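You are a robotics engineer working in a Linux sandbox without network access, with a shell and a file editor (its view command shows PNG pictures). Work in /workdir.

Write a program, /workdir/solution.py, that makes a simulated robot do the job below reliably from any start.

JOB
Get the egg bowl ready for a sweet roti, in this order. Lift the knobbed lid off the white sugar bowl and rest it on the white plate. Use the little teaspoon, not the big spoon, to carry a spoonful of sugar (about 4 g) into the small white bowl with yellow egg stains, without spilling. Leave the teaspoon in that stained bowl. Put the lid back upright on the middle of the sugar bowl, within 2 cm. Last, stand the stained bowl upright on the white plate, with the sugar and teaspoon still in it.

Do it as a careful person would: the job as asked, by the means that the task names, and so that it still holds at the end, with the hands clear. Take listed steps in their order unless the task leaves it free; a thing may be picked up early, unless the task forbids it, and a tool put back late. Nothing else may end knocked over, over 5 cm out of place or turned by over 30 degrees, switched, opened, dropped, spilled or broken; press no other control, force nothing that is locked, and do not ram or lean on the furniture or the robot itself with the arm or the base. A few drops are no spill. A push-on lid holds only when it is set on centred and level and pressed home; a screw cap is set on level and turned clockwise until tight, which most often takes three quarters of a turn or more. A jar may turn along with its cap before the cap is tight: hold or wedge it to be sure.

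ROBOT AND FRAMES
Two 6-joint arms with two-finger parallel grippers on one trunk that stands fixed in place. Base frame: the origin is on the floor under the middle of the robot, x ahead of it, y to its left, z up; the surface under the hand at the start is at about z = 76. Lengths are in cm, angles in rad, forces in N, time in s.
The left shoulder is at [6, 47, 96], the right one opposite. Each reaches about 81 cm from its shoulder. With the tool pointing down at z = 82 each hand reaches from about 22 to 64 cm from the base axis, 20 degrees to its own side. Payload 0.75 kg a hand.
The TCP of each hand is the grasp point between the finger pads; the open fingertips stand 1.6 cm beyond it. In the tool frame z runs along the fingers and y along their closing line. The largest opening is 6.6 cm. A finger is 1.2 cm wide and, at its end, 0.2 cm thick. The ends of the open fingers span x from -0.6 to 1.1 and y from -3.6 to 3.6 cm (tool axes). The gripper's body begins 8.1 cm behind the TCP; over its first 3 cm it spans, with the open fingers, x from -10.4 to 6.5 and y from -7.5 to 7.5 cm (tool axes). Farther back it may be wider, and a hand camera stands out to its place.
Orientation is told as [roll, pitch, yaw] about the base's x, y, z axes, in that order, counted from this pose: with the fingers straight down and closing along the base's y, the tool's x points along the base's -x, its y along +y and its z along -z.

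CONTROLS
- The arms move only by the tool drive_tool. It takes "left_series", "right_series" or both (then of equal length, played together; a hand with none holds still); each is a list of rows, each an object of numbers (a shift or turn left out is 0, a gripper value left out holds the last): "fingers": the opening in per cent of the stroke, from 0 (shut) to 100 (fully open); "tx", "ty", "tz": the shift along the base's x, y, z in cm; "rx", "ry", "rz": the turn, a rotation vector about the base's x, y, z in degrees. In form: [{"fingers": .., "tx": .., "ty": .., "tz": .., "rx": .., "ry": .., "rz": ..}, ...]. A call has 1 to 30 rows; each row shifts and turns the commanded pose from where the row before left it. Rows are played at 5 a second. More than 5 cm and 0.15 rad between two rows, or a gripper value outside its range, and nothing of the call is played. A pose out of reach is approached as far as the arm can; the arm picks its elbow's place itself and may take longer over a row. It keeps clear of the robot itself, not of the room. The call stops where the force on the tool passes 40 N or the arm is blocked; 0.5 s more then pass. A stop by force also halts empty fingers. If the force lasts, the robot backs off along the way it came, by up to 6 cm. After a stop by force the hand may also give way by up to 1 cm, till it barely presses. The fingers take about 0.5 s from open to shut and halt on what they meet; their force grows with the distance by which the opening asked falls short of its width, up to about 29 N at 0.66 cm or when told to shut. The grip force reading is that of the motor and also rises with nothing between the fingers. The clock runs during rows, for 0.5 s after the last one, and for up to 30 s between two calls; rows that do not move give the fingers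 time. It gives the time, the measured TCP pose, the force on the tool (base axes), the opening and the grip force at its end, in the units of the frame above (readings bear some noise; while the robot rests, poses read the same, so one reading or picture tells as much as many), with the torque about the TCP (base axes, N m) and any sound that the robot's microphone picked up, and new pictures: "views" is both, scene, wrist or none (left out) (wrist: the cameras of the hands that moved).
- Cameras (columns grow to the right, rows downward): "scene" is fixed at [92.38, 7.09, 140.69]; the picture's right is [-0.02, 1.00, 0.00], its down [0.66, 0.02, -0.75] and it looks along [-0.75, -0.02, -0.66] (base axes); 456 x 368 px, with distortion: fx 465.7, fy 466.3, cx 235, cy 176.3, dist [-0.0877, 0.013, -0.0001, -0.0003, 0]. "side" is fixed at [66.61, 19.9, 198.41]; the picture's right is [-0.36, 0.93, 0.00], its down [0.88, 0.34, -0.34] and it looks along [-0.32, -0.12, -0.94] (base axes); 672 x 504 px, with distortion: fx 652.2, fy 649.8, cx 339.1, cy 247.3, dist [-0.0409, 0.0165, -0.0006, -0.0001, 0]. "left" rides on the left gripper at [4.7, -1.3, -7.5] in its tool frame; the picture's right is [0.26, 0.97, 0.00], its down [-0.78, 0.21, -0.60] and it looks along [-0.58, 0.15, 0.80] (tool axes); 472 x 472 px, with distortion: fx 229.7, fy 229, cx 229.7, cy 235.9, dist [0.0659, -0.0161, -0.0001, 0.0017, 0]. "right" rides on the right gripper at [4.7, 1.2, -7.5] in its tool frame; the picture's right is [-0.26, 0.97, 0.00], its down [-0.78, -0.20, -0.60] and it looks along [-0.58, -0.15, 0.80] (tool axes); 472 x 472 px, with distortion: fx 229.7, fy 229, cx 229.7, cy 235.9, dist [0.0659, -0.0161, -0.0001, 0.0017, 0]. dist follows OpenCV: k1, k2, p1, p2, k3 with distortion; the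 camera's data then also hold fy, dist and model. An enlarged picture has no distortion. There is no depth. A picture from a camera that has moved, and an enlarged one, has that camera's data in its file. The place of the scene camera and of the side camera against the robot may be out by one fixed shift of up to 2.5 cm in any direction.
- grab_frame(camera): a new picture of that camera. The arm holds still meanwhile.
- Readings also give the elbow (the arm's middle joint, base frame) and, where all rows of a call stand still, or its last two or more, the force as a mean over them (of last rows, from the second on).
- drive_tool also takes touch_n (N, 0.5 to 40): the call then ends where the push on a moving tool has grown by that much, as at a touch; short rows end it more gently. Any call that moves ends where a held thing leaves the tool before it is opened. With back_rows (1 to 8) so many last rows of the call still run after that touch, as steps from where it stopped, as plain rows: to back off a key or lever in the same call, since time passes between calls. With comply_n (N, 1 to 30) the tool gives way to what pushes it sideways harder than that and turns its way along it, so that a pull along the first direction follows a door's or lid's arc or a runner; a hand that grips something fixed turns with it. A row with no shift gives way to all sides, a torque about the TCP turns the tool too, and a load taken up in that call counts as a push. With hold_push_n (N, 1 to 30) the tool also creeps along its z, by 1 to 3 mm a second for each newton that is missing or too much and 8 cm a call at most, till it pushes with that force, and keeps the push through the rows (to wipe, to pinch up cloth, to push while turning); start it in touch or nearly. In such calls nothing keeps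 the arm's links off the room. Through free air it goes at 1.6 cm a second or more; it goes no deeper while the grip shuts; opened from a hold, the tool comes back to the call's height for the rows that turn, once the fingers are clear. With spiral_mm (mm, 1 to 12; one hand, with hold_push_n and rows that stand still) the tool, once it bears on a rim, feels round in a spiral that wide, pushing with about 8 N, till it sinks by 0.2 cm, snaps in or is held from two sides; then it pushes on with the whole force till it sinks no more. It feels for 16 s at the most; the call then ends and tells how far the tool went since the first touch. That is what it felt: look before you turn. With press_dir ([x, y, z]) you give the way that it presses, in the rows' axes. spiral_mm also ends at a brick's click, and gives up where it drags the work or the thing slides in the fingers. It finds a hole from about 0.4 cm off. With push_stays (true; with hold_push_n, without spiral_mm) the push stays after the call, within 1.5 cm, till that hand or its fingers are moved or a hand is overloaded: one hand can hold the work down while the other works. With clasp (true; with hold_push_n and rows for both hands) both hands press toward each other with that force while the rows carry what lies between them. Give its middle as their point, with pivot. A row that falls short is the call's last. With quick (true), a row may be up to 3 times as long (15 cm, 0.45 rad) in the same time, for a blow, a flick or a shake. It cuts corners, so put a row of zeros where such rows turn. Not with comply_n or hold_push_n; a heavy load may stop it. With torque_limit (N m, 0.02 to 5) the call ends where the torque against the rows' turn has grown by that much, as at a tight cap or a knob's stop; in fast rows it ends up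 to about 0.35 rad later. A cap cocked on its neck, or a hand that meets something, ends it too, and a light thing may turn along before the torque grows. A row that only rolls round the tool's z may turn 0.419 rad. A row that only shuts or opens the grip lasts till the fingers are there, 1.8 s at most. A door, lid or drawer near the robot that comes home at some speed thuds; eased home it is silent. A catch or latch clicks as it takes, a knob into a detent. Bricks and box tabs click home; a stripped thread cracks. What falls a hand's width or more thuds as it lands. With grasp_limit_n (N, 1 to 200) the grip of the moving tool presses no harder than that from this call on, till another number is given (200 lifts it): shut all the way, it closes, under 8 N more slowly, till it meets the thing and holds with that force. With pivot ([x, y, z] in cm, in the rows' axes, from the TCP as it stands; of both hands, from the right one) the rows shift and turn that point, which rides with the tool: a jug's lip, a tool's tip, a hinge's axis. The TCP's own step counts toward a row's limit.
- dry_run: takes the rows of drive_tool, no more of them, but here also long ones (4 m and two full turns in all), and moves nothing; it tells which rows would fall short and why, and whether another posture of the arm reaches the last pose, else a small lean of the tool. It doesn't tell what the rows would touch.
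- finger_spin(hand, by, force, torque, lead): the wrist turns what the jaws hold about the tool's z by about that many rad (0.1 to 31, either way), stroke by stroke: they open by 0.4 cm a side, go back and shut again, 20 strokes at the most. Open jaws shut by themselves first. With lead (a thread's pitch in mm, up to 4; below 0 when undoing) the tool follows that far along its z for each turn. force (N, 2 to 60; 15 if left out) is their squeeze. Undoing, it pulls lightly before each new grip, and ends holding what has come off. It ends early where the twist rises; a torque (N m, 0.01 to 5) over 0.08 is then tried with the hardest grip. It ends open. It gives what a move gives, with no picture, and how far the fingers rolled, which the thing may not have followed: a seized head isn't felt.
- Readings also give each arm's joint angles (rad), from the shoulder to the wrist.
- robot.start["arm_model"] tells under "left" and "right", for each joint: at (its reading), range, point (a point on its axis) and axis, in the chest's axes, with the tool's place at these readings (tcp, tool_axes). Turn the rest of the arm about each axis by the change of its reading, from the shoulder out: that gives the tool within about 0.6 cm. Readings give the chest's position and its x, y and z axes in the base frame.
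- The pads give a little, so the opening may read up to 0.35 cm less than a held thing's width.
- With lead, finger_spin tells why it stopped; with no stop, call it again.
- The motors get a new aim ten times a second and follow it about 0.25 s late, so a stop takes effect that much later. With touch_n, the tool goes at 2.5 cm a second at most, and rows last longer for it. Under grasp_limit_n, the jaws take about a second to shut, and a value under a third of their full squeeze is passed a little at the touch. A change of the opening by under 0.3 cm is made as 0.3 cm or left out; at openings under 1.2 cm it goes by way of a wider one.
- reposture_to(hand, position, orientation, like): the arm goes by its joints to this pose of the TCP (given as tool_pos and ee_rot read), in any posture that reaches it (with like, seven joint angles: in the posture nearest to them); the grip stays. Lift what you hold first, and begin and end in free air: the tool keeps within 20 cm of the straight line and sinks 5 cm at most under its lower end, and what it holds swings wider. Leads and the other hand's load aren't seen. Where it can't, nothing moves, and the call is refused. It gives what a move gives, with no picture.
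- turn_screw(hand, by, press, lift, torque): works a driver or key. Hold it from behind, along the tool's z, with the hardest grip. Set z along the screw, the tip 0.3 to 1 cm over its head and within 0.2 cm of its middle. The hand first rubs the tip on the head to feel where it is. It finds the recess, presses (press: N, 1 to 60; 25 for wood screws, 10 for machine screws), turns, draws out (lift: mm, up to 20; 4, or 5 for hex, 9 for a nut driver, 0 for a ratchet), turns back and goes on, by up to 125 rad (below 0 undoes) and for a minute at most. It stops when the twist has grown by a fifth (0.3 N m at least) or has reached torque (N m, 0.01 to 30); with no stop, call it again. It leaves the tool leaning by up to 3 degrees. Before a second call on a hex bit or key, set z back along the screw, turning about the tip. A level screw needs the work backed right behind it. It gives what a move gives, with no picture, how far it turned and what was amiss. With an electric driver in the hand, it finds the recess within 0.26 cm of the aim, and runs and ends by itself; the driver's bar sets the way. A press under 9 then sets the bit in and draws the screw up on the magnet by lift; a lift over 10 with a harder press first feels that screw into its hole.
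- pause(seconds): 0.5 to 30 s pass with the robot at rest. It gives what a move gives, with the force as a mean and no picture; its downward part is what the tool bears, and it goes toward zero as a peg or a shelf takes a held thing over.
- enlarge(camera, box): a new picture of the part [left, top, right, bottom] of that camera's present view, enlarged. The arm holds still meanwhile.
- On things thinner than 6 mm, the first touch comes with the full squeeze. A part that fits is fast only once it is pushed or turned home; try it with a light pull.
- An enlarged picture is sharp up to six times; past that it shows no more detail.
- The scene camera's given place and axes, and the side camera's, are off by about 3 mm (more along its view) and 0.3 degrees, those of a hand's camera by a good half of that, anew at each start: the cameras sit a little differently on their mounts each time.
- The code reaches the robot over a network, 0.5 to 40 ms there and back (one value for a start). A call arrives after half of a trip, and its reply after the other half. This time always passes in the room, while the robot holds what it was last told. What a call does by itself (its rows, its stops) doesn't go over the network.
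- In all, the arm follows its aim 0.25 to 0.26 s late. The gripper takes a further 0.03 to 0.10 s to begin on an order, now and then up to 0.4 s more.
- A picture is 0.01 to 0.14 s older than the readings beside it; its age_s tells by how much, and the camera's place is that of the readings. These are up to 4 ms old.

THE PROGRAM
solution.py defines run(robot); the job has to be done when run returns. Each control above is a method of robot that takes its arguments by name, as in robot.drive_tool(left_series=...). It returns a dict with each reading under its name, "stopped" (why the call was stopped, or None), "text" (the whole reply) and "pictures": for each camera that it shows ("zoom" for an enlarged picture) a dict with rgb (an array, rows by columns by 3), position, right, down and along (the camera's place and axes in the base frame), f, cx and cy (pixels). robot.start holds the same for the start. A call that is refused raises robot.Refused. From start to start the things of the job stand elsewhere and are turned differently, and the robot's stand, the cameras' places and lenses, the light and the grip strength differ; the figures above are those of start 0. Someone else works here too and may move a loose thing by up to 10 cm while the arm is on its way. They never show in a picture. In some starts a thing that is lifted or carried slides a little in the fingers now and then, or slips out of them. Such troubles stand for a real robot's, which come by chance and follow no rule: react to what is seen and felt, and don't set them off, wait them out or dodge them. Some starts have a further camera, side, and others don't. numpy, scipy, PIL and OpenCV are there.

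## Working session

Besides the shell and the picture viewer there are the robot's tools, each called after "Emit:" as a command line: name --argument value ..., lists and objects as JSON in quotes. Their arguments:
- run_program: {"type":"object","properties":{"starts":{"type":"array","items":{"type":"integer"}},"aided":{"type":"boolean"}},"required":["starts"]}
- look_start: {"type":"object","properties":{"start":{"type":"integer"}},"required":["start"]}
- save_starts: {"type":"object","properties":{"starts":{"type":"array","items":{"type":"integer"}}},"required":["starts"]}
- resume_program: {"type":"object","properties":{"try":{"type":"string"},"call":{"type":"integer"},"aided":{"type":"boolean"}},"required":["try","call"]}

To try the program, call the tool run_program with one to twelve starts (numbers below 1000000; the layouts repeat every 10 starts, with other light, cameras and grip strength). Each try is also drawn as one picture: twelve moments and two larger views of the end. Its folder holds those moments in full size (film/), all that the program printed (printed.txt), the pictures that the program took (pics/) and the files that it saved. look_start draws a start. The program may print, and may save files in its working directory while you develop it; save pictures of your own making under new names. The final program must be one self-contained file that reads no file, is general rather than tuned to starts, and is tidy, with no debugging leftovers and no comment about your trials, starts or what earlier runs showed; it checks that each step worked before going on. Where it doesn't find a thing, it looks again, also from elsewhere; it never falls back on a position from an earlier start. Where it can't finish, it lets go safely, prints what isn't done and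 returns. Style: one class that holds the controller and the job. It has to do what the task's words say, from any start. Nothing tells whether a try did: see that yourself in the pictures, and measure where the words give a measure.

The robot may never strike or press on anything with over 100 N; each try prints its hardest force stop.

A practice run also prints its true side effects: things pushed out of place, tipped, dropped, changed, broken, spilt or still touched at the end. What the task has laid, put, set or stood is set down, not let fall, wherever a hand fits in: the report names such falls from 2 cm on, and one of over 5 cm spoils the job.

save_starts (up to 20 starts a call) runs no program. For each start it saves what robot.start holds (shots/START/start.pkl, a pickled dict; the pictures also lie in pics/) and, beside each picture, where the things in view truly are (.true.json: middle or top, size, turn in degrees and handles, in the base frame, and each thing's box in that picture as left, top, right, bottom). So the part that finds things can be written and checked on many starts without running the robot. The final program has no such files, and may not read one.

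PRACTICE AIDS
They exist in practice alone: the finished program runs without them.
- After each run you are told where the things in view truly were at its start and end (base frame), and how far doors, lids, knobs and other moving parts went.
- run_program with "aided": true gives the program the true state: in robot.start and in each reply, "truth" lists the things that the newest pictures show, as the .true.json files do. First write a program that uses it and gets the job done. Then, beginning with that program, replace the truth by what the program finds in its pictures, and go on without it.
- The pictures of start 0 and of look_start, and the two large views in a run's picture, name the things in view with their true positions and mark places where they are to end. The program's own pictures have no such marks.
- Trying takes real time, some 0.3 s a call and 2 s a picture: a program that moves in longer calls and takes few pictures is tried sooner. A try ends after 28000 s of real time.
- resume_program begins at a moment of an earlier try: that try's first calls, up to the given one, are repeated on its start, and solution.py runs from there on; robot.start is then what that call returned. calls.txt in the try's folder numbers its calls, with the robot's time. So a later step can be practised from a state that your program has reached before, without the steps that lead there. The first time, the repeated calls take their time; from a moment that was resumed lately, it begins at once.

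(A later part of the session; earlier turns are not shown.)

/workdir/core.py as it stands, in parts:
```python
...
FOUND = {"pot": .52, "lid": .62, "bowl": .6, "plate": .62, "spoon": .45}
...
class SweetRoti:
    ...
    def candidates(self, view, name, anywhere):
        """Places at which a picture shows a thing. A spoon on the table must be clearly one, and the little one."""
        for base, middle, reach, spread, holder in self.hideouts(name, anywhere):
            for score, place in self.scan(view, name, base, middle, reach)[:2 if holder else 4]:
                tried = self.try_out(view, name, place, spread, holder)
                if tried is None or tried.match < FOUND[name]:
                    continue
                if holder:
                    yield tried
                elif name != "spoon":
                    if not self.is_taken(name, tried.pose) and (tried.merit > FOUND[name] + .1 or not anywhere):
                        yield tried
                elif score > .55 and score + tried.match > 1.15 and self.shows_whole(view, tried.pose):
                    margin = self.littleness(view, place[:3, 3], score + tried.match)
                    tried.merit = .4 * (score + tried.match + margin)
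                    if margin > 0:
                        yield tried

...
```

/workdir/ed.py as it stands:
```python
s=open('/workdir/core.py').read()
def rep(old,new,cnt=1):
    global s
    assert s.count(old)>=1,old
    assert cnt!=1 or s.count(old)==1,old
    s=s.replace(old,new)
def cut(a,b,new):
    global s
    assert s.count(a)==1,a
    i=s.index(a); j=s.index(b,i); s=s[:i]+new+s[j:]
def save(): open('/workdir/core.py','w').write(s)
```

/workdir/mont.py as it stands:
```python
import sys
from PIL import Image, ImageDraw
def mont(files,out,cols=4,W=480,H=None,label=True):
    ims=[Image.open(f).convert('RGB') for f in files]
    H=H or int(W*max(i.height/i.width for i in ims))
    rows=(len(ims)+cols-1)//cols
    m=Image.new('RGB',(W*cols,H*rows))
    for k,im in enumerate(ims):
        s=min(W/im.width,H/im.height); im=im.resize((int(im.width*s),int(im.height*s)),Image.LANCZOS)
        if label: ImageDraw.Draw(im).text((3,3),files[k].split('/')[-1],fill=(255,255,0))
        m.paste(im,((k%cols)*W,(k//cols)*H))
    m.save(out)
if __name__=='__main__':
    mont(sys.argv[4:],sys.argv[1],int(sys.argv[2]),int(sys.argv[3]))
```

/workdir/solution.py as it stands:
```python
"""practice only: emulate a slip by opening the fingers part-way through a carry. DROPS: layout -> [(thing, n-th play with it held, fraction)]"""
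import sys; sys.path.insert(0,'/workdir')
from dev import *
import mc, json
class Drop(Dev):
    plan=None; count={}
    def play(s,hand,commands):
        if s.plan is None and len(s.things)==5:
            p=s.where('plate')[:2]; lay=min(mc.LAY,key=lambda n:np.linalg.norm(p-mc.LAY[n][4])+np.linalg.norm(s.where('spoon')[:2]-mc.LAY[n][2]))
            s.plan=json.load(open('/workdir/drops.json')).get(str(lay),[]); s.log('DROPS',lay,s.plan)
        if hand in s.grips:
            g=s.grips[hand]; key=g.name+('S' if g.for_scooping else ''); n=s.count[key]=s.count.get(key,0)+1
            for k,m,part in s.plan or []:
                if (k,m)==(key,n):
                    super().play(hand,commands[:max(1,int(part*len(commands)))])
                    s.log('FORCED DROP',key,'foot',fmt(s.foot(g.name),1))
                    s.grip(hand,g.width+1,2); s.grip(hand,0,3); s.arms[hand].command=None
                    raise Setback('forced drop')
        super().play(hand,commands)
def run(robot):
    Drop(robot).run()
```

```bash
cd /workdir; cp core.py core_v10.py; python3 - <<'E'
from ed import *
rep('''                if tried is None or tried.match < FOUND[name]:
                    continue
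''','''                if tried is None or tried.match < FOUND[name] + .07 * (name == "spoon" and holder is not None):
                    continue
''')
save()
E
python3 -c "import core"; awk 'length>120' core.py | wc -l; cp core.py solution.py; cp core.py final_v3.py; ls NOSIDE 2>/dev/null
```

```text
0
```

Emit:
run_program --starts '[120,121,122,123,124,125,126,127,128,129]'

```text
start 120: the program ran to its end; ended at 349 s after 242 calls; force stops 0; side effects: none; picture: runs/067_start120/film.png
truly, at the start (base frame, cm): sugar bowl lid middle [43.0, -15.0, 83.6], turned 90.0 degrees; used plate middle [38.9, 25.7, 77.0], turned 125.0 degrees; teaspoon middle [35.0, 0.5, 76.7], turned 59.0 degrees; sugar bowl middle [43.0, -15.0, 79.2], turned 90.0 degrees; small white bowl middle [49.0, -1.9, 79.1], turned 90.0 degrees; steel spoon middle [55.4, -8.8, 76.7], turned 27.0 degrees; big-blistered roti middle [62.3, -33.2, 80.4]; eggshell chip middle [52.0, 6.6, 76.2], turned 90.0 degrees; square steel pan middle [66.0, 7.4, 81.0], turned 56.0 degrees; fried dough scrap middle [76.6, -18.1, 79.8], turned 90.0 degrees; dark-freckled roti middle [61.8, -49.7, 80.3]
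truly, at the end (base frame, cm): sugar bowl lid middle [43.1, -15.0, 83.6], turned 91.0 degrees; used plate middle [38.9, 25.7, 77.0], turned 125.0 degrees; teaspoon middle [41.3, 23.1, 81.4], turned 134.0 degrees; sugar bowl middle [43.0, -14.9, 79.2], turned 91.0 degrees; small white bowl middle [39.0, 25.3, 79.7], turned 105.0 degrees; dough ball middle [39.5, 49.2, 78.1]; dough ball middle [39.2, 57.6, 78.1]; dough ball middle [47.9, 49.5, 78.1]; dough tray middle [43.5, 58.0, 76.9], turned 92.0 degrees; gas knob middle [29.3, -49.2, 66.0], turned to 0.0 degrees (shut 0.0, open 150.0); dough ball middle [47.6, 58.0, 78.1]; dough ball middle [38.9, 66.2, 78.1]; big-blistered roti middle [62.3, -33.2, 80.4]; dough ball middle [47.4, 66.6, 78.1]; dark-freckled roti middle [61.8, -49.7, 80.3]
truly, parts that move: gas knob turns from 0 (shut) to 150 (open) degrees: 0 at the start, 0 to 0 on the way, 0 at the end
Setback: the right arm was stopped: stopped in row 6 (right hand): the held thing left the tool; the commanded pose is now the measured one.
Done.

start 121: the program ran to its end; ended at 347 s after 249 calls; force stops 0; side effects: none; picture: runs/067_start121/film.png
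truly, at the start (base frame, cm): sugar bowl lid middle [48.0, -10.0, 83.6], turned 90.0 degrees; used plate middle [45.2, 27.2, 77.0], turned 10.0 degrees; teaspoon middle [38.1, -0.5, 76.7], turned 75.0 degrees; sugar bowl middle [48.0, -10.0, 79.2], turned 90.0 degrees; small white bowl middle [54.0, 3.1, 79.1], turned 90.0 degrees; eggshell chip middle [57.0, 11.6, 76.2], turned 90.0 degrees; steel spoon middle [60.4, -3.8, 76.7], turned 27.0 degrees; square steel pan middle [71.0, 12.4, 81.0], turned 56.0 degrees
truly, at the end (base frame, cm): sugar bowl lid middle [48.0, -10.1, 83.6], turned 89.0 degrees; used plate middle [45.2, 27.2, 77.0], turned 10.0 degrees; teaspoon middle [47.4, 24.7, 81.4], turned 124.0 degrees; sugar bowl middle [47.9, -10.0, 79.2], turned 90.0 degrees; small white bowl middle [45.3, 27.1, 79.7], turned 105.0 degrees; dough ball middle [44.5, 54.2, 78.1]; gas knob middle [34.3, -44.2, 66.0], turned to 0.0 degrees (shut 0.0, open 150.0); dough ball middle [44.2, 62.6, 78.1]; dough ball middle [52.9, 54.5, 78.1]; dough tray middle [48.5, 63.0, 76.9], turned 92.0 degrees; dough ball middle [52.6, 63.0, 78.1]; dough ball middle [43.9, 71.2, 78.1]
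truly, parts that move: gas knob turns from 0 (shut) to 150 (open) degrees: 0 at the start, 0 to 0 on the way, 0 at the end
Setback: the right arm was stopped: stopped in row 1 (right hand): the held thing left the tool; the commanded pose is now the measured one.
Setback: the fingers missed the teaspoon.
Done.

start 122: the program ran to its end; ended at 270 s after 191 calls; force stops 0; side effects: none; picture: runs/067_start122/film.png
truly, at the start (base frame, cm): sugar bowl lid middle [43.0, -15.0, 83.6], turned 90.0 degrees; used plate middle [36.1, 25.2, 77.0], turned -77.0 degrees; teaspoon middle [33.5, -11.4, 76.7], turned 86.0 degrees; sugar bowl middle [43.0, -15.0, 79.2], turned 90.0 degrees; small white bowl middle [49.0, -1.9, 79.1], turned 90.0 degrees; eggshell chip middle [52.0, 6.6, 76.2], turned 90.0 degrees; steel spoon middle [55.4, -8.8, 76.7], turned 27.0 degrees; square steel pan middle [66.0, 7.4, 81.0], turned 56.0 degrees; big-blistered roti middle [62.3, -33.2, 80.4]
truly, at the end (base frame, cm): sugar bowl lid middle [43.1, -15.1, 83.6], turned 90.0 degrees; used plate middle [36.1, 25.2, 77.0], turned -77.0 degrees; teaspoon middle [38.9, 23.4, 81.5], turned 139.0 degrees; sugar bowl middle [43.1, -15.0, 79.2], turned 90.0 degrees; small white bowl middle [36.3, 25.4, 79.7], turned 105.0 degrees; dough ball middle [39.5, 49.1, 78.1]; dough ball middle [39.2, 57.6, 78.1]; dough ball middle [47.9, 49.5, 78.1]; gas knob middle [29.3, -49.3, 66.0], turned to 0.0 degrees (shut 0.0, open 150.0); dough tray middle [43.5, 58.0, 76.9], turned 92.0 degrees; dough ball middle [47.6, 58.0, 78.1]; dough ball middle [39.0, 66.2, 78.1]; big-blistered roti middle [62.3, -33.2, 80.4]; dough ball middle [47.4, 66.6, 78.1]; dark-freckled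 roti middle [61.7, -49.7, 80.3]
truly, parts that move: gas knob turns from 0 (shut) to 150 (open) degrees: 0 at the start, 0 to 0 on the way, 0 at the end
Done.

start 123: the program ran to its end; ended at 361 s after 248 calls; force stops 0; side effects: none; picture: runs/067_start123/film.png
truly, at the start (base frame, cm): sugar bowl lid middle [43.0, -15.0, 83.6], turned 90.0 degrees; used plate middle [41.7, 22.0, 77.0], turned 166.0 degrees; teaspoon middle [32.7, -1.9, 76.7], turned -124.0 degrees; sugar bowl middle [43.0, -15.0, 79.2], turned 90.0 degrees; small white bowl middle [49.0, -1.9, 79.1], turned 90.0 degrees; eggshell chip middle [52.0, 6.6, 76.2], turned 90.0 degrees; square steel pan middle [66.0, 7.4, 81.0], turned 56.0 degrees; dough ball middle [39.5, 49.1, 78.1]; steel spoon middle [55.4, -8.8, 76.7], turned 27.0 degrees; dough ball middle [47.9, 49.5, 78.1]
truly, at the end (base frame, cm): sugar bowl lid middle [43.0, -15.1, 83.6], turned 88.0 degrees; used plate middle [41.7, 22.0, 77.0], turned 166.0 degrees; teaspoon middle [43.7, 18.9, 81.4], turned 122.0 degrees; sugar bowl middle [43.0, -15.0, 79.2], turned 90.0 degrees; small white bowl middle [41.7, 21.5, 79.7], turned 105.0 degrees; dough ball middle [39.5, 49.1, 78.1]; dough ball middle [39.2, 57.6, 78.1]; dough ball middle [47.9, 49.5, 78.1]; dough tray middle [43.5, 58.0, 76.9], turned 92.0 degrees; gas knob middle [29.3, -49.3, 66.0], turned to 0.0 degrees (shut 0.0, open 150.0); dough ball middle [47.6, 58.0, 78.1]; dough ball middle [39.0, 66.2, 78.1]; dough ball middle [47.4, 66.6, 78.1]; big-blistered roti middle [62.3, -33.2, 80.4]; dark-freckled roti middle [61.7, -49.7, 80.3]
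truly, parts that move: gas knob turns from 0 (shut) to 150 (open) degrees: 0 at the start, 0 to 0 on the way, 0 at the end
Setback: the right arm was stopped: stopped in row 11 (right hand): the held thing left the tool; the commanded pose is now the measured one.
Done.

start 124: the program ran to its end; ended at 291 s after 206 calls; force stops 0; side effects: none; picture: runs/067_start124/film.png
truly, at the start (base frame, cm): sugar bowl lid middle [43.0, -20.0, 83.6], turned 90.0 degrees; used plate middle [35.1, 12.2, 77.0], turned -92.0 degrees; teaspoon middle [34.7, -15.9, 76.7], turned -94.0 degrees; sugar bowl middle [43.0, -20.0, 79.2], turned 90.0 degrees; small white bowl middle [49.0, -6.9, 79.1], turned 90.0 degrees; eggshell chip middle [52.0, 1.6, 76.2], turned 90.0 degrees; square steel pan middle [66.0, 2.4, 81.0], turned 56.0 degrees; steel spoon middle [55.4, -13.8, 76.7], turned 27.0 degrees; big-blistered roti middle [62.3, -38.2, 80.4]; dough ball middle [39.5, 44.2, 78.1]
truly, at the end (base frame, cm): sugar bowl lid middle [43.0, -19.9, 83.6], turned 82.0 degrees; used plate middle [35.1, 12.2, 77.0], turned -92.0 degrees; teaspoon middle [39.3, 12.2, 81.7], turned 174.0 degrees; sugar bowl middle [43.0, -20.0, 79.2], turned 90.0 degrees; small white bowl middle [35.1, 12.5, 79.7], turned 145.0 degrees; dough ball middle [39.5, 44.2, 78.1]; dough ball middle [39.2, 52.6, 78.1]; dough ball middle [47.9, 44.5, 78.1]; dough tray middle [43.5, 53.0, 76.9], turned 92.0 degrees; dough ball middle [47.6, 53.0, 78.1]; gas knob middle [29.3, -54.2, 66.0], turned to 0.0 degrees (shut 0.0, open 150.0); dough ball middle [47.4, 61.6, 78.1]; big-blistered roti middle [62.3, -38.2, 80.4]
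truly, parts that move: gas knob turns from 0 (shut) to 150 (open) degrees: 0 at the start, 0 to 0 on the way, 0 at the end
Done.

start 125: the program ran to its end; ended at 274 s after 189 calls; force stops 0; side effects: none; picture: runs/067_start125/film.png
truly, at the start (base frame, cm): sugar bowl lid middle [43.0, -10.0, 83.6], turned 90.0 degrees; used plate middle [39.5, 32.4, 77.0], turned -36.0 degrees; teaspoon middle [33.3, 8.3, 76.7], turned 85.0 degrees; sugar bowl middle [43.0, -10.0, 79.2], turned 90.0 degrees; small white bowl middle [49.0, 3.1, 79.1], turned 90.0 degrees; steel spoon middle [55.4, -3.8, 76.7], turned 27.0 degrees
truly, at the end (base frame, cm): sugar bowl lid middle [43.0, -10.1, 83.6], turned 89.0 degrees; used plate middle [39.5, 32.4, 77.0], turned -36.0 degrees; teaspoon middle [42.4, 30.8, 81.4], turned 146.0 degrees; sugar bowl middle [43.0, -10.0, 79.2], turned 90.0 degrees; small white bowl middle [39.7, 32.3, 79.7], turned 113.0 degrees; dough ball middle [39.2, 62.6, 78.1]; dough ball middle [38.9, 71.2, 78.1]; dough ball middle [39.5, 54.2, 78.1]; dough tray middle [43.5, 63.0, 76.9], turned 92.0 degrees; dough ball middle [47.6, 63.0, 78.1]; gas knob middle [29.3, -44.2, 66.0], turned to 0.0 degrees (shut 0.0, open 150.0); dough ball middle [47.4, 71.6, 78.1]; dough ball middle [47.9, 54.5, 78.1]; dark-freckled roti middle [61.8, -44.7, 80.3]; dinner plate middle [42.5, 93.0, 79.0], turned -180.0 degrees; big-blistered roti middle [62.3, -28.2, 80.4]
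truly, parts that move: gas knob turns from 0 (shut) to 150 (open) degrees: 0 at the start, 0 to 0 on the way, 0 at the end
Done.

start 126: the program ran to its end; ended at 260 s after 181 calls; force stops 0; side effects: none; picture: runs/067_start126/film.png
truly, at the start (base frame, cm): sugar bowl lid middle [43.0, -15.0, 83.6], turned 90.0 degrees; used plate middle [41.3, 22.6, 77.0], turned 150.0 degrees; teaspoon middle [32.3, -0.3, 76.7], turned 86.0 degrees; sugar bowl middle [43.0, -15.0, 79.2], turned 90.0 degrees; small white bowl middle [49.0, -1.9, 79.1], turned 90.0 degrees; eggshell chip middle [52.0, 6.6, 76.2], turned 90.0 degrees; steel spoon middle [55.4, -8.8, 76.7], turned 27.0 degrees; square steel pan middle [66.0, 7.4, 81.0], turned 56.0 degrees; big-blistered roti middle [62.3, -33.2, 80.4]; dough ball middle [39.5, 49.1, 78.1]
truly, at the end (base frame, cm): sugar bowl lid middle [43.0, -15.1, 83.6], turned 88.0 degrees; used plate middle [41.3, 22.6, 77.0], turned 150.0 degrees; teaspoon middle [44.2, 20.1, 81.5], turned 138.0 degrees; sugar bowl middle [43.0, -15.0, 79.2], turned 90.0 degrees; small white bowl middle [41.5, 22.4, 79.7], turned 104.0 degrees; dough ball middle [39.5, 49.1, 78.1]; dough ball middle [39.2, 57.6, 78.1]; dough ball middle [47.9, 49.5, 78.1]; dough tray middle [43.5, 58.0, 76.9], turned 92.0 degrees; gas knob middle [29.3, -49.3, 66.0], turned to 0.0 degrees (shut 0.0, open 150.0); dough ball middle [47.6, 58.0, 78.1]; dough ball middle [39.0, 66.2, 78.1]; big-blistered roti middle [62.3, -33.2, 80.4]; dough ball middle [47.4, 66.6, 78.1]; dark-freckled roti middle [61.7, -49.7, 80.3]
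truly, parts that move: gas knob turns from 0 (shut) to 150 (open) degrees: 0 at the start, 0 to 0 on the way, 0 at the end
Done.

start 127: the program ran to its end; ended at 311 s after 215 calls; force stops 0; side effects: none; picture: runs/067_start127/film.png
truly, at the start (base frame, cm): sugar bowl lid middle [43.0, -15.0, 83.6], turned 90.0 degrees; used plate middle [40.0, 20.4, 77.0], turned -175.0 degrees; teaspoon middle [33.2, -2.1, 76.7], turned 125.0 degrees; sugar bowl middle [43.0, -15.0, 79.2], turned 90.0 degrees; small white bowl middle [49.0, -1.9, 79.1], turned 90.0 degrees; eggshell chip middle [52.0, 6.6, 76.2], turned 90.0 degrees; square steel pan middle [66.0, 7.4, 81.0], turned 56.0 degrees; steel spoon middle [55.4, -8.8, 76.7], turned 27.0 degrees
truly, at the end (base frame, cm): sugar bowl lid middle [43.0, -15.0, 83.6], turned 88.0 degrees; used plate middle [40.0, 20.4, 77.0], turned -175.0 degrees; teaspoon middle [43.1, 18.6, 81.4], turned 152.0 degrees; sugar bowl middle [42.9, -14.9, 79.2], turned 90.0 degrees; small white bowl middle [40.2, 20.1, 79.7], turned 102.0 degrees; dough ball middle [39.5, 49.1, 78.1]; dough ball middle [39.2, 57.6, 78.1]; dough ball middle [47.9, 49.5, 78.1]; dough tray middle [43.5, 58.0, 76.9], turned 92.0 degrees; gas knob middle [29.3, -49.3, 66.0], turned to 0.0 degrees (shut 0.0, open 150.0); dough ball middle [47.6, 58.0, 78.1]; dough ball middle [39.0, 66.2, 78.1]; dough ball middle [47.4, 66.6, 78.1]; big-blistered roti middle [62.3, -33.2, 80.4]; dark-freckled roti middle [61.7, -49.7, 80.3]
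truly, parts that move: gas knob turns from 0 (shut) to 150 (open) degrees: 0 at the start, 0 to 0 on the way, 0 at the end
Done.

start 128: the program ran to its end; ended at 306 s after 203 calls; force stops 0; side effects: none; picture: runs/067_start128/film.png
truly, at the start (base frame, cm): sugar bowl lid middle [43.0, -15.0, 83.6], turned 90.0 degrees; used plate middle [40.7, 16.3, 77.0], turned -5.0 degrees; teaspoon middle [32.2, -8.3, 76.7], turned -60.0 degrees; sugar bowl middle [43.0, -15.0, 79.2], turned 90.0 degrees; small white bowl middle [49.0, -1.9, 79.1], turned 90.0 degrees; steel spoon middle [55.4, -8.8, 76.7], turned 27.0 degrees; big-blistered roti middle [62.3, -33.2, 80.4]; eggshell chip middle [52.0, 6.6, 76.2], turned 90.0 degrees
truly, at the end (base frame, cm): sugar bowl lid middle [43.1, -15.1, 83.6], turned 89.0 degrees; used plate middle [40.7, 16.3, 77.0], turned -5.0 degrees; teaspoon middle [43.2, 13.1, 81.5], turned 115.0 degrees; sugar bowl middle [43.0, -15.0, 79.2], turned 90.0 degrees; small white bowl middle [41.1, 16.1, 79.7], turned 96.0 degrees; dough ball middle [39.5, 49.1, 78.1]; dough ball middle [39.2, 57.6, 78.1]; dough ball middle [47.9, 49.5, 78.1]; dough tray middle [43.5, 58.0, 76.9], turned 92.0 degrees; gas knob middle [29.3, -49.3, 66.0], turned to 0.0 degrees (shut 0.0, open 150.0); dough ball middle [47.6, 58.0, 78.1]; dough ball middle [39.0, 66.2, 78.1]; dough ball middle [47.4, 66.6, 78.1]; big-blistered roti middle [62.3, -33.2, 80.4]; dark-freckled roti middle [61.7, -49.7, 80.3]
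truly, parts that move: gas knob turns from 0 (shut) to 150 (open) degrees: 0 at the start, 0 to 0 on the way, 0 at the end
Done.

start 129: the program ran to its end; ended at 297 s after 207 calls; force stops 0; side effects: none; picture: runs/067_start129/film.png
truly, at the start (base frame, cm): sugar bowl lid middle [43.0, -15.0, 83.6], turned 90.0 degrees; used plate middle [36.8, 21.5, 77.0], turned -95.0 degrees; teaspoon middle [33.6, -1.9, 76.7], turned 121.0 degrees; sugar bowl middle [43.0, -15.0, 79.2], turned 90.0 degrees; small white bowl middle [49.0, -1.9, 79.1], turned 90.0 degrees; eggshell chip middle [52.0, 6.6, 76.2], turned 90.0 degrees; steel spoon middle [55.4, -8.8, 76.7], turned 27.0 degrees; square steel pan middle [66.0, 7.4, 81.0], turned 56.0 degrees; big-blistered roti middle [62.3, -33.2, 80.4]; dough ball middle [39.5, 49.1, 78.1]
truly, at the end (base frame, cm): sugar bowl lid middle [43.0, -15.0, 83.6], turned 90.0 degrees; used plate middle [36.8, 21.5, 77.0], turned -95.0 degrees; teaspoon middle [39.3, 19.3, 81.4], turned 143.0 degrees; sugar bowl middle [43.0, -15.0, 79.2], turned 90.0 degrees; small white bowl middle [37.0, 21.5, 79.7], turned 100.0 degrees; dough ball middle [39.5, 49.1, 78.1]; dough ball middle [39.2, 57.6, 78.1]; dough ball middle [47.9, 49.5, 78.1]; dough tray middle [43.5, 58.0, 76.9], turned 92.0 degrees; gas knob middle [29.3, -49.3, 66.0], turned to 0.0 degrees (shut 0.0, open 150.0); dough ball middle [47.6, 58.0, 78.1]; dough ball middle [39.0, 66.2, 78.1]; big-blistered roti middle [62.3, -33.2, 80.4]; dough ball middle [47.4, 66.6, 78.1]; dark-freckled roti middle [61.7, -49.7, 80.3]
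truly, parts that move: gas knob turns from 0 (shut) to 150 (open) degrees: 0 at the start, 0 to 0 on the way, 0 at the end
Done.
```

```bash
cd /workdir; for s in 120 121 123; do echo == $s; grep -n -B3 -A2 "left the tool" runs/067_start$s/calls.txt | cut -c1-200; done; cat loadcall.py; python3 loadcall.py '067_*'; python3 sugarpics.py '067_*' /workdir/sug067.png
```

```text
== 120
== 121
== 123
"""loadcall.py RUNGLOB: compact call pattern; the call at which the loaded spoon stands over the sugar bowl."""
import sys, glob, json, numpy as np, re
from PIL import Image
for r in sorted(glob.glob('runs/'+sys.argv[1])):
    calls=[l.split() for l in open(r+'/calls.txt')]
    pics=[int(c[0]) for c in calls if c[3] in('enlarge','grab_frame')]
    P=[j for j in sorted(glob.glob(r+'/pics/*.json')) if not j.split('/')[-1].startswith('000')]
    out=[]
    for n,j in zip(pics,P):
        if 'zoom' in j:
            d=json.load(open(j)); size=Image.open(j[:-4]+'png').size
            dist=(d['position'][2]-84)/-d['along'][2]
            if max(size)/2/d['f']*dist<11.5: out.append(n)
    print(r,len(pics),len(P),out)
runs/067_start120 107 107 [137, 138, 144, 145]
runs/067_start121 108 108 [145, 146, 153, 154]
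runs/067_start122 90 90 [88, 89, 95, 96]
runs/067_start123 105 105 [144, 145, 151, 152]
runs/067_start124 95 95 [109, 110, 116, 117]
runs/067_start125 91 91 [85, 86, 93, 94]
runs/067_start126 87 87 [83, 84, 90, 91]
runs/067_start127 92 92 [108, 109, 115, 116]
runs/067_start128 94 94 [105, 106, 113, 114]
runs/067_start129 92 92 [109, 110, 117, 118]
```

View /workdir/runs/067_start121/film.png

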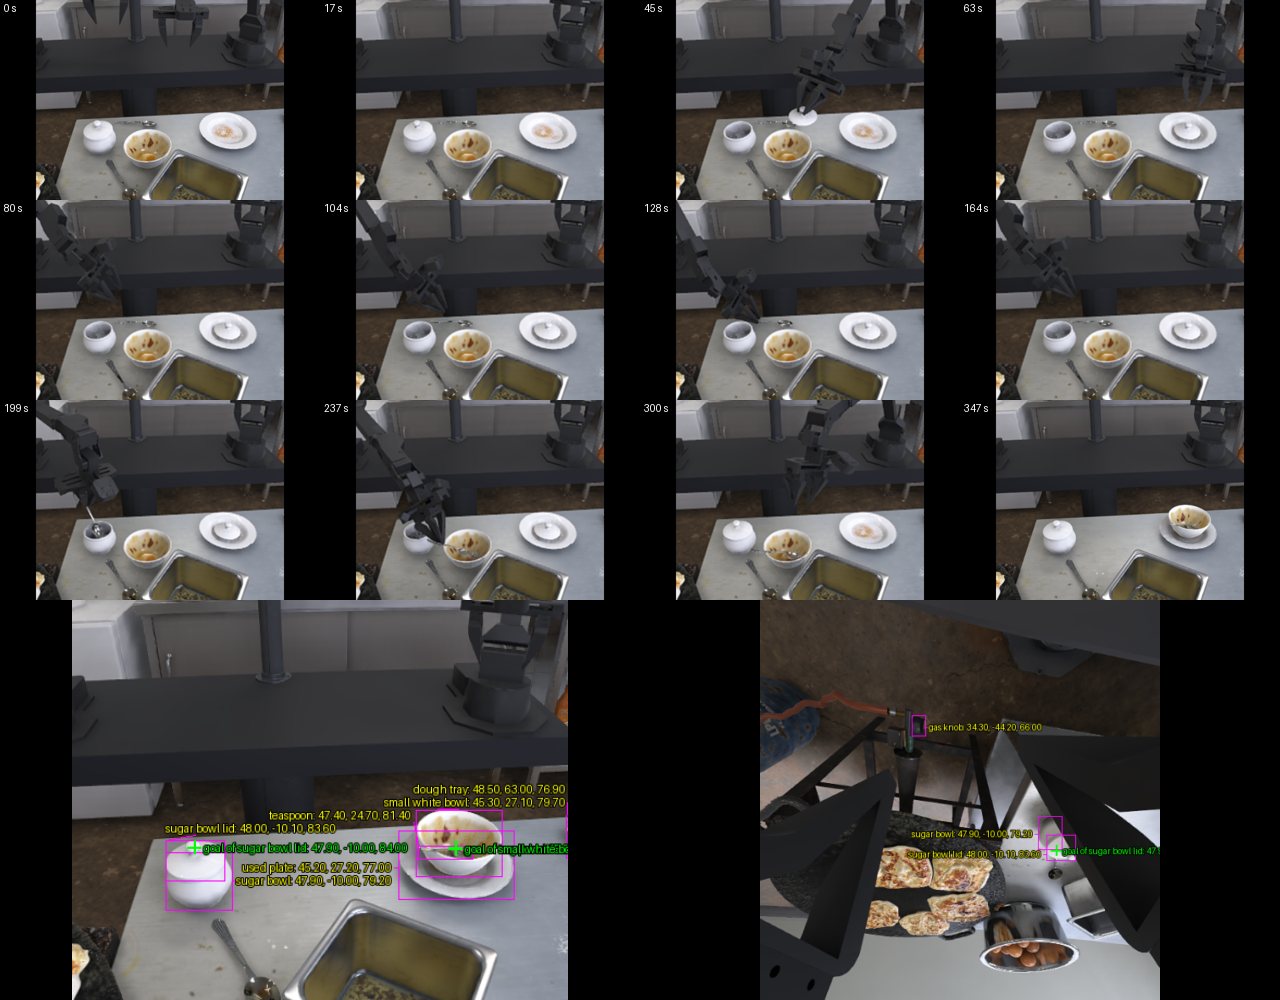

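View /workdir/sug067.png

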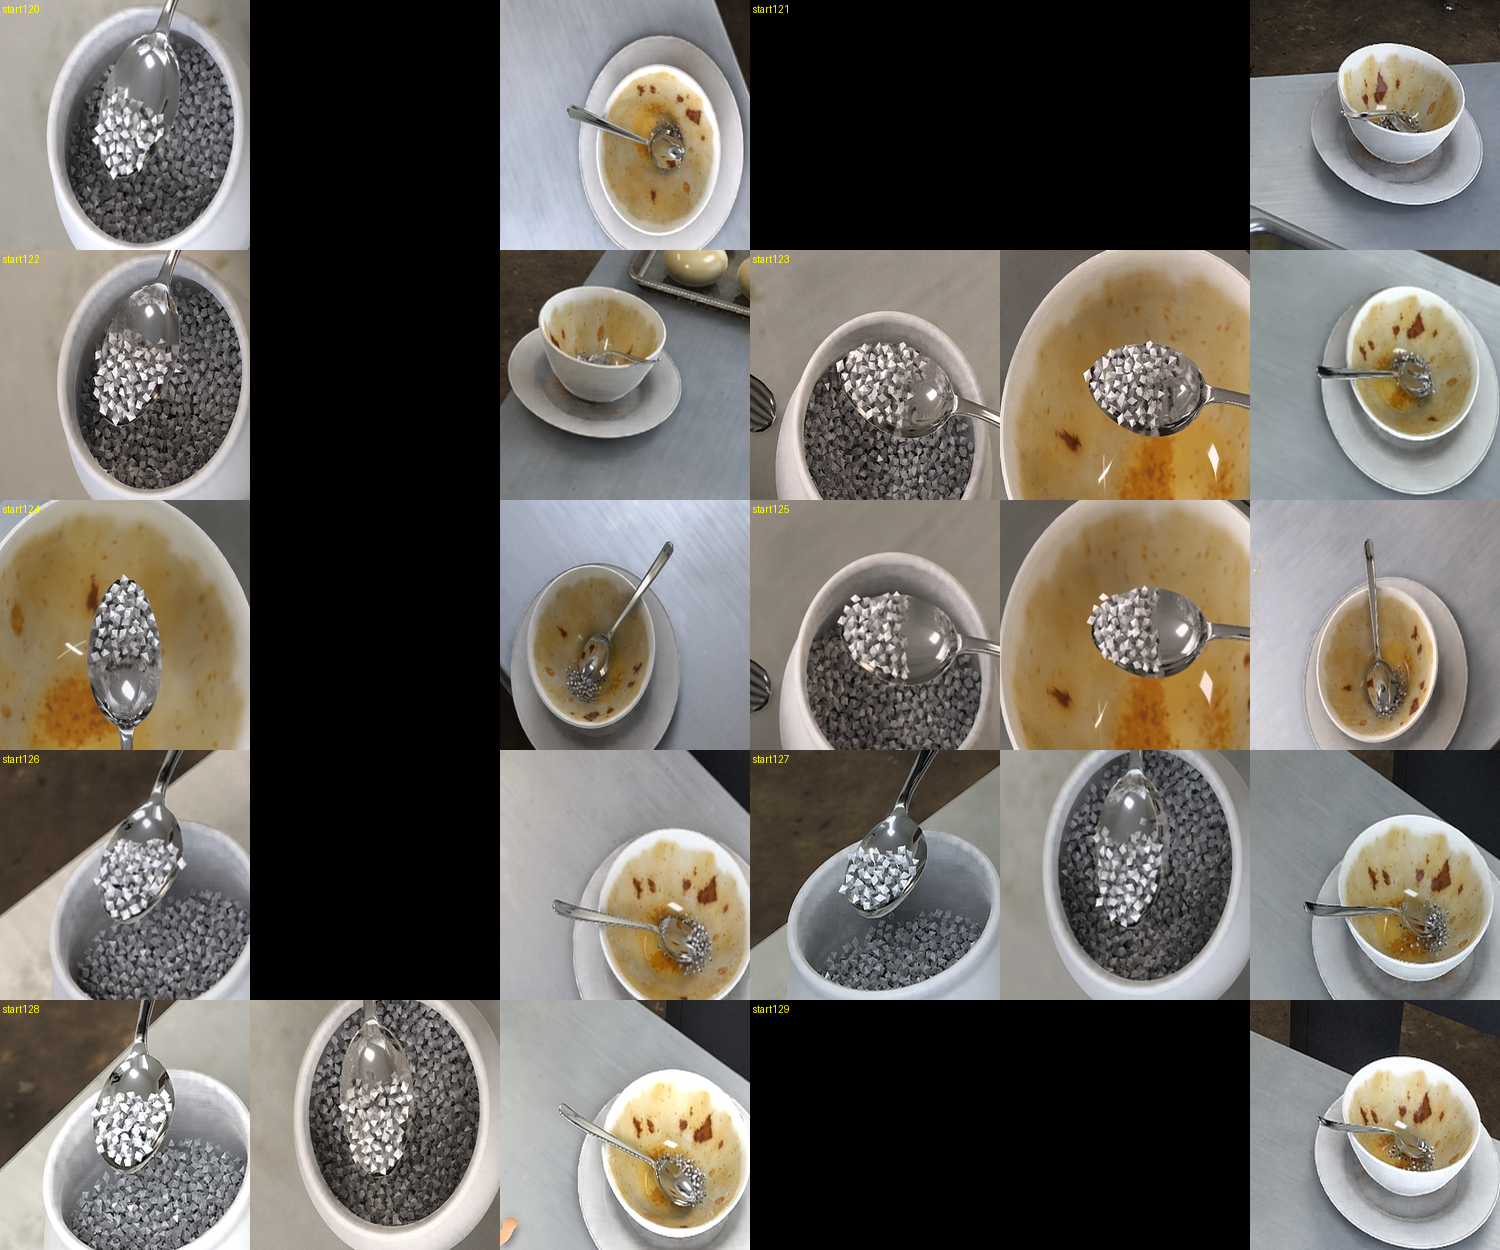

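```bash
cd /workdir; head -5 runs/067_start120/calls.txt; for s in 120 121 123; do echo == $s; grep -n -B4 -A1 " pause" runs/067_start$s/calls.txt | cut -c1-200; done; ls runs/067_start120/film; cat runs/067_start120/printed.txt
```

```text
1 0.9 s reposture_to
2 5.5 s drive_tool
3 6.3 s reposture_to
4 10.4 s drive_tool
5 10.5 s enlarge
== 120
65-65 101.9 s drive_tool
66-66 104.8 s drive_tool
67-67 104.8 s enlarge
68-68 107.4 s drive_tool
69:69 109.0 s pause
70-70 109.8 s drive_tool
== 121
63-63 96.3 s drive_tool
64-64 98.6 s drive_tool
65-65 98.6 s enlarge
66-66 100.2 s drive_tool
67:67 101.7 s pause
68-68 102.4 s drive_tool
--
96-96 137.7 s drive_tool
97-97 139.6 s drive_tool
98-98 141.1 s drive_tool
99-99 142.2 s drive_tool
100:100 143.8 s pause
101-101 144.5 s drive_tool
== 123
93-93 146.6 s drive_tool
94-94 148.0 s drive_tool
95-95 149.7 s drive_tool
96-96 152.7 s drive_tool
97:97 154.2 s pause
98-98 155.0 s drive_tool
00_0s.png
01_16s.png
02_47s.png
03_64s.png
04_86s.png
05_105s.png
06_138s.png
07_168s.png
08_200s.png
09_239s.png
10_300s.png
11_349s.png
Setback: the right arm was stopped: stopped in row 6 (right hand): the held thing left the tool; the commanded pose is now the measured one.
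Done.
```

```bash
cd /workdir; cat > picof.py <<'E'
"""picof.py RUN c0 c1: the picture files of calls c0..c1"""
import sys, glob
r=sys.argv[1]; a,b=map(int,sys.argv[2:4])
calls=[l.split() for l in open(r+'/calls.txt')]
pics=[int(c[0]) for c in calls if c[3] in('enlarge','grab_frame')]
P=[j for j in sorted(glob.glob(r+'/pics/*.png')) if not j.split('/')[-1].startswith('000')]
print(' '.join(p for n,p in zip(pics,P) if a<=n<=b))
E
A=$(python3 picof.py runs/067_start120 55 78); B=$(python3 picof.py runs/067_start121 52 76); C=$(python3 picof.py runs/067_start123 82 106); echo $A; echo $B; echo $C; python3 mont.py m1.png 6 260 $A $B $C; sed -n 52,80p runs/067_start120/calls.txt | tr '\n' ';'; echo; sed -n 50,80p runs/067_start121/calls.txt | tr '\n' ';'; echo; sed -n 80,108p runs/067_start123/calls.txt | tr '\n' ';'
```

```text
runs/067_start120/pics/068_zoom.png runs/067_start120/pics/071_right.png runs/067_start120/pics/072_zoom.png runs/067_start120/pics/083_zoom.png runs/067_start120/pics/091_zoom.png runs/067_start120/pics/092_zoom.png runs/067_start120/pics/094_zoom.png runs/067_start120/pics/095_zoom.png runs/067_start120/pics/096_zoom.png
runs/067_start121/pics/065_right.png runs/067_start121/pics/066_zoom.png runs/067_start121/pics/069_right.png runs/067_start121/pics/070_zoom.png runs/067_start121/pics/081_zoom.png runs/067_start121/pics/094_zoom.png
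runs/067_start123/pics/102_right.png runs/067_start123/pics/103_zoom.png runs/067_start123/pics/106_right.png runs/067_start123/pics/108_zoom.png runs/067_start123/pics/109_zoom.png runs/067_start123/pics/130_zoom.png
52 86.0 s drive_tool;53 90.0 s drive_tool;54 90.0 s grab_frame;55 90.3 s enlarge;56 92.0 s drive_tool;57 92.0 s grab_frame;58 92.3 s enlarge;59 94.1 s drive_tool;60 95.4 s drive_tool;61 96.6 s drive_tool;62 97.7 s drive_tool;63 99.0 s drive_tool;64 100.2 s drive_tool;65 101.9 s drive_tool;66 104.8 s drive_tool;67 104.8 s enlarge;68 107.4 s drive_tool;69 109.0 s pause;70 109.8 s drive_tool;71 111.1 s drive_tool;72 112.0 s reposture_to;73 116.9 s drive_tool;74 116.9 s enlarge;75 118.7 s enlarge;76 119.7 s enlarge;77 119.8 s enlarge;78 119.9 s enlarge;79 129.5 s drive_tool;80 129.5 s grab_frame;
50 81.9 s drive_tool;51 84.8 s drive_tool;52 84.8 s grab_frame;53 85.1 s enlarge;54 86.7 s drive_tool;55 86.7 s grab_frame;56 87.0 s enlarge;57 88.4 s drive_tool;58 89.7 s drive_tool;59 91.0 s drive_tool;60 92.3 s drive_tool;61 93.4 s drive_tool;62 94.5 s drive_tool;63 96.3 s drive_tool;64 98.6 s drive_tool;65 98.6 s enlarge;66 100.2 s drive_tool;67 101.7 s pause;68 102.4 s drive_tool;69 103.7 s drive_tool;70 104.4 s reposture_to;71 106.3 s drive_tool;72 107.9 s drive_tool;73 109.0 s drive_tool;74 109.7 s drive_tool;75 114.5 s drive_tool;76 114.5 s enlarge;77 115.8 s enlarge;78 116.5 s enlarge;79 116.6 s enlarge;80 116.7 s enlarge;
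80 132.2 s drive_tool;81 136.2 s drive_tool;82 136.2 s grab_frame;83 136.6 s enlarge;84 138.2 s drive_tool;85 139.2 s drive_tool;86 139.2 s grab_frame;87 139.7 s enlarge;88 139.8 s enlarge;89 141.3 s drive_tool;90 143.2 s drive_tool;91 144.5 s drive_tool;92 145.5 s drive_tool;93 146.6 s drive_tool;94 148.0 s drive_tool;95 149.7 s drive_tool;96 152.7 s drive_tool;97 154.2 s pause;98 155.0 s drive_tool;99 156.3 s drive_tool;100 157.1 s reposture_to;101 159.5 s drive_tool;102 161.0 s drive_tool;103 162.4 s drive_tool;104 163.1 s drive_tool;105 168.4 s drive_tool;106 168.4 s enlarge;107 169.7 s enlarge;108 171.0 s enlarge;
```

View /workdir/m1.png

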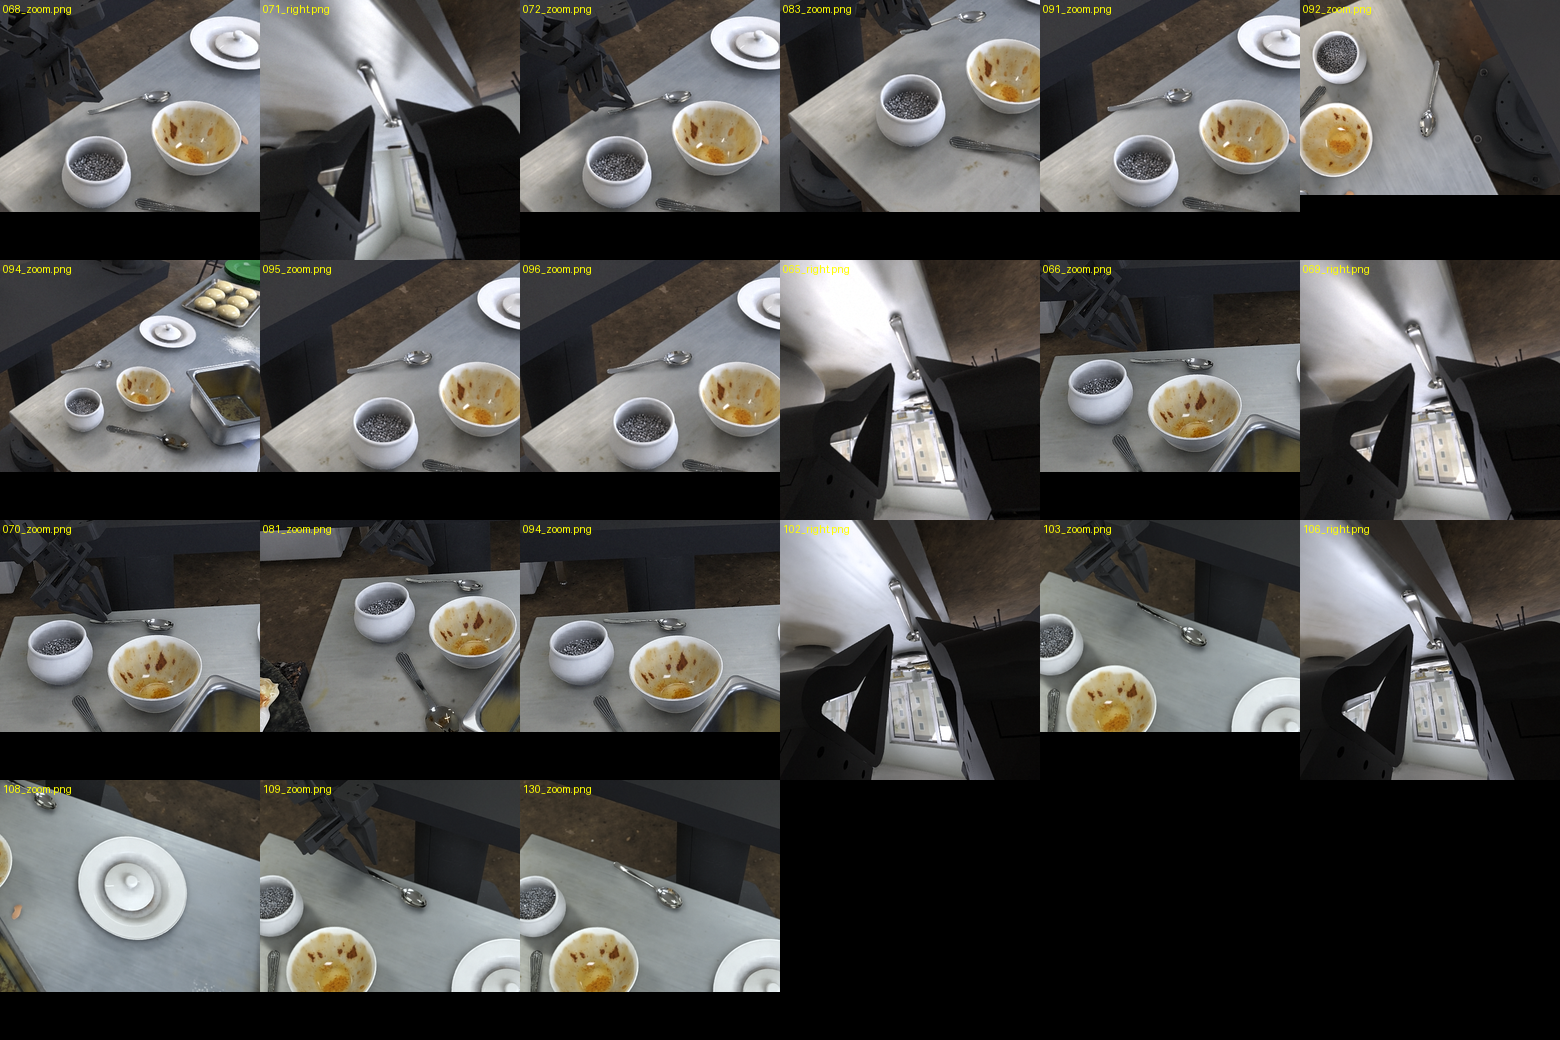

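```bash
cd /workdir; printf 'def run(robot):\n    return\n' > solution.py
```

```text
(no output)
```

Emit:
resume_program --try "067_start122" --call 96

```text
start 122: the program ran to its end; ended at 144 s after 0 calls; force stops 0; side effects: spilled 5 ml or g; teaspoon is still touched; something was spilt; picture: runs/068_start122/film.png
truly, at the start (base frame, cm): sugar bowl lid middle [43.0, -15.0, 83.6], turned 90.0 degrees; used plate middle [36.1, 25.2, 77.0], turned -77.0 degrees; teaspoon middle [33.5, -11.4, 76.7], turned 86.0 degrees; sugar bowl middle [43.0, -15.0, 79.2], turned 90.0 degrees; small white bowl middle [49.0, -1.9, 79.1], turned 90.0 degrees; eggshell chip middle [52.0, 6.6, 76.2], turned 90.0 degrees; steel spoon middle [55.4, -8.8, 76.7], turned 27.0 degrees; square steel pan middle [66.0, 7.4, 81.0], turned 56.0 degrees; big-blistered roti middle [62.3, -33.2, 80.4]
truly, at the end (base frame, cm): sugar bowl lid middle [36.6, 24.9, 78.4], turned 114.0 degrees; used plate middle [36.1, 25.2, 77.0], turned -77.0 degrees; teaspoon middle [45.8, -5.1, 84.2], turned 45.0 degrees; sugar bowl middle [43.1, -15.0, 79.2], turned 90.0 degrees; small white bowl middle [49.0, -1.9, 79.1], turned 90.0 degrees; steel spoon middle [55.4, -8.8, 76.7], turned 27.0 degrees; eggshell chip middle [52.0, 6.6, 76.2], turned 90.0 degrees; square steel pan middle [66.0, 7.4, 81.0], turned 56.0 degrees; dough ball middle [39.5, 49.1, 78.1]; big-blistered roti middle [62.3, -33.2, 80.4]; dough ball middle [39.2, 57.6, 78.1]; fried dough scrap middle [76.6, -18.1, 79.8], turned 90.0 degrees; dough ball middle [47.9, 49.5, 78.1]; dough tray middle [43.5, 58.0, 76.9], turned 92.0 degrees; dough ball middle [47.6, 58.0, 78.1]; dough ball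 middle [39.0, 66.2, 78.1]
truly, parts that move: gas knob turns from 0 (shut) to 150 (open) degrees: 0 at the start, 0 to 0 on the way, 0 at the end
```

Emit:
resume_program --try "067_start124" --call 117

```text
start 124: the program ran to its end; ended at 181 s after 0 calls; force stops 0; side effects: spilled 3 ml or g; teaspoon is still touched; something was spilt; picture: runs/069_start124/film.png
truly, at the start (base frame, cm): sugar bowl lid middle [43.0, -20.0, 83.6], turned 90.0 degrees; used plate middle [35.1, 12.2, 77.0], turned -92.0 degrees; teaspoon middle [34.7, -15.9, 76.7], turned -94.0 degrees; sugar bowl middle [43.0, -20.0, 79.2], turned 90.0 degrees; small white bowl middle [49.0, -6.9, 79.1], turned 90.0 degrees; eggshell chip middle [52.0, 1.6, 76.2], turned 90.0 degrees; square steel pan middle [66.0, 2.4, 81.0], turned 56.0 degrees; steel spoon middle [55.4, -13.8, 76.7], turned 27.0 degrees; big-blistered roti middle [62.3, -38.2, 80.4]; dough ball middle [39.5, 44.2, 78.1]
truly, at the end (base frame, cm): sugar bowl lid middle [35.4, 12.7, 78.4], turned 113.0 degrees; used plate middle [35.1, 12.2, 77.0], turned -92.0 degrees; teaspoon middle [45.5, -10.1, 84.3], turned 44.0 degrees; sugar bowl middle [43.0, -20.0, 79.2], turned 90.0 degrees; small white bowl middle [49.0, -6.9, 79.1], turned 90.0 degrees; steel spoon middle [55.4, -13.8, 76.7], turned 27.0 degrees; eggshell chip middle [52.0, 1.6, 76.2], turned 90.0 degrees; square steel pan middle [66.0, 2.4, 81.0], turned 56.0 degrees; dough ball middle [39.5, 44.2, 78.1]; dough ball middle [39.2, 52.6, 78.1]; big-blistered roti middle [62.3, -38.2, 80.4]; dough ball middle [47.9, 44.5, 78.1]; dough tray middle [43.5, 53.0, 76.9], turned 92.0 degrees; fried dough scrap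 middle [76.6, -23.1, 79.8], turned 90.0 degrees; dough ball middle [47.6, 53.0, 78.1]; egg middle [81.2, -14.0, 78.5], turned -46.0 degrees
truly, parts that move: gas knob turns from 0 (shut) to 150 (open) degrees: 0 at the start, 0 to 0 on the way, 0 at the end
```

Emit:
resume_program --try "067_start125" --call 94

```text
start 125: the program ran to its end; ended at 150 s after 0 calls; force stops 0; side effects: spilled 4 ml or g; teaspoon is still touched; something was spilt; picture: runs/070_start125/film.png
truly, at the start (base frame, cm): sugar bowl lid middle [43.0, -10.0, 83.6], turned 90.0 degrees; used plate middle [39.5, 32.4, 77.0], turned -36.0 degrees; teaspoon middle [33.3, 8.3, 76.7], turned 85.0 degrees; sugar bowl middle [43.0, -10.0, 79.2], turned 90.0 degrees; small white bowl middle [49.0, 3.1, 79.1], turned 90.0 degrees; steel spoon middle [55.4, -3.8, 76.7], turned 27.0 degrees
truly, at the end (base frame, cm): sugar bowl lid middle [39.7, 32.3, 78.4], turned 124.0 degrees; used plate middle [39.5, 32.4, 77.0], turned -36.0 degrees; teaspoon middle [45.6, -0.3, 84.0], turned 49.0 degrees; sugar bowl middle [43.0, -10.0, 79.2], turned 90.0 degrees; small white bowl middle [49.0, 3.1, 79.1], turned 90.0 degrees; steel spoon middle [55.4, -3.8, 76.7], turned 27.0 degrees; eggshell chip middle [52.0, 11.6, 76.2], turned 90.0 degrees; square steel pan middle [66.0, 12.4, 81.0], turned 56.0 degrees; dough ball middle [39.2, 62.6, 78.1]; dough ball middle [38.9, 71.2, 78.1]; dough ball middle [39.5, 54.2, 78.1]; big-blistered roti middle [62.3, -28.2, 80.4]; dough tray middle [43.5, 63.0, 76.9], turned 92.0 degrees; fried dough scrap middle [76.6, -13.1, 79.8], turned 90.0 degrees; dough ball middle [47.6, 63.0, 78.1]; dough ball middle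 [47.4, 71.6, 78.1]
truly, parts that move: gas knob turns from 0 (shut) to 150 (open) degrees: 0 at the start, 0 to 0 on the way, 0 at the end
```

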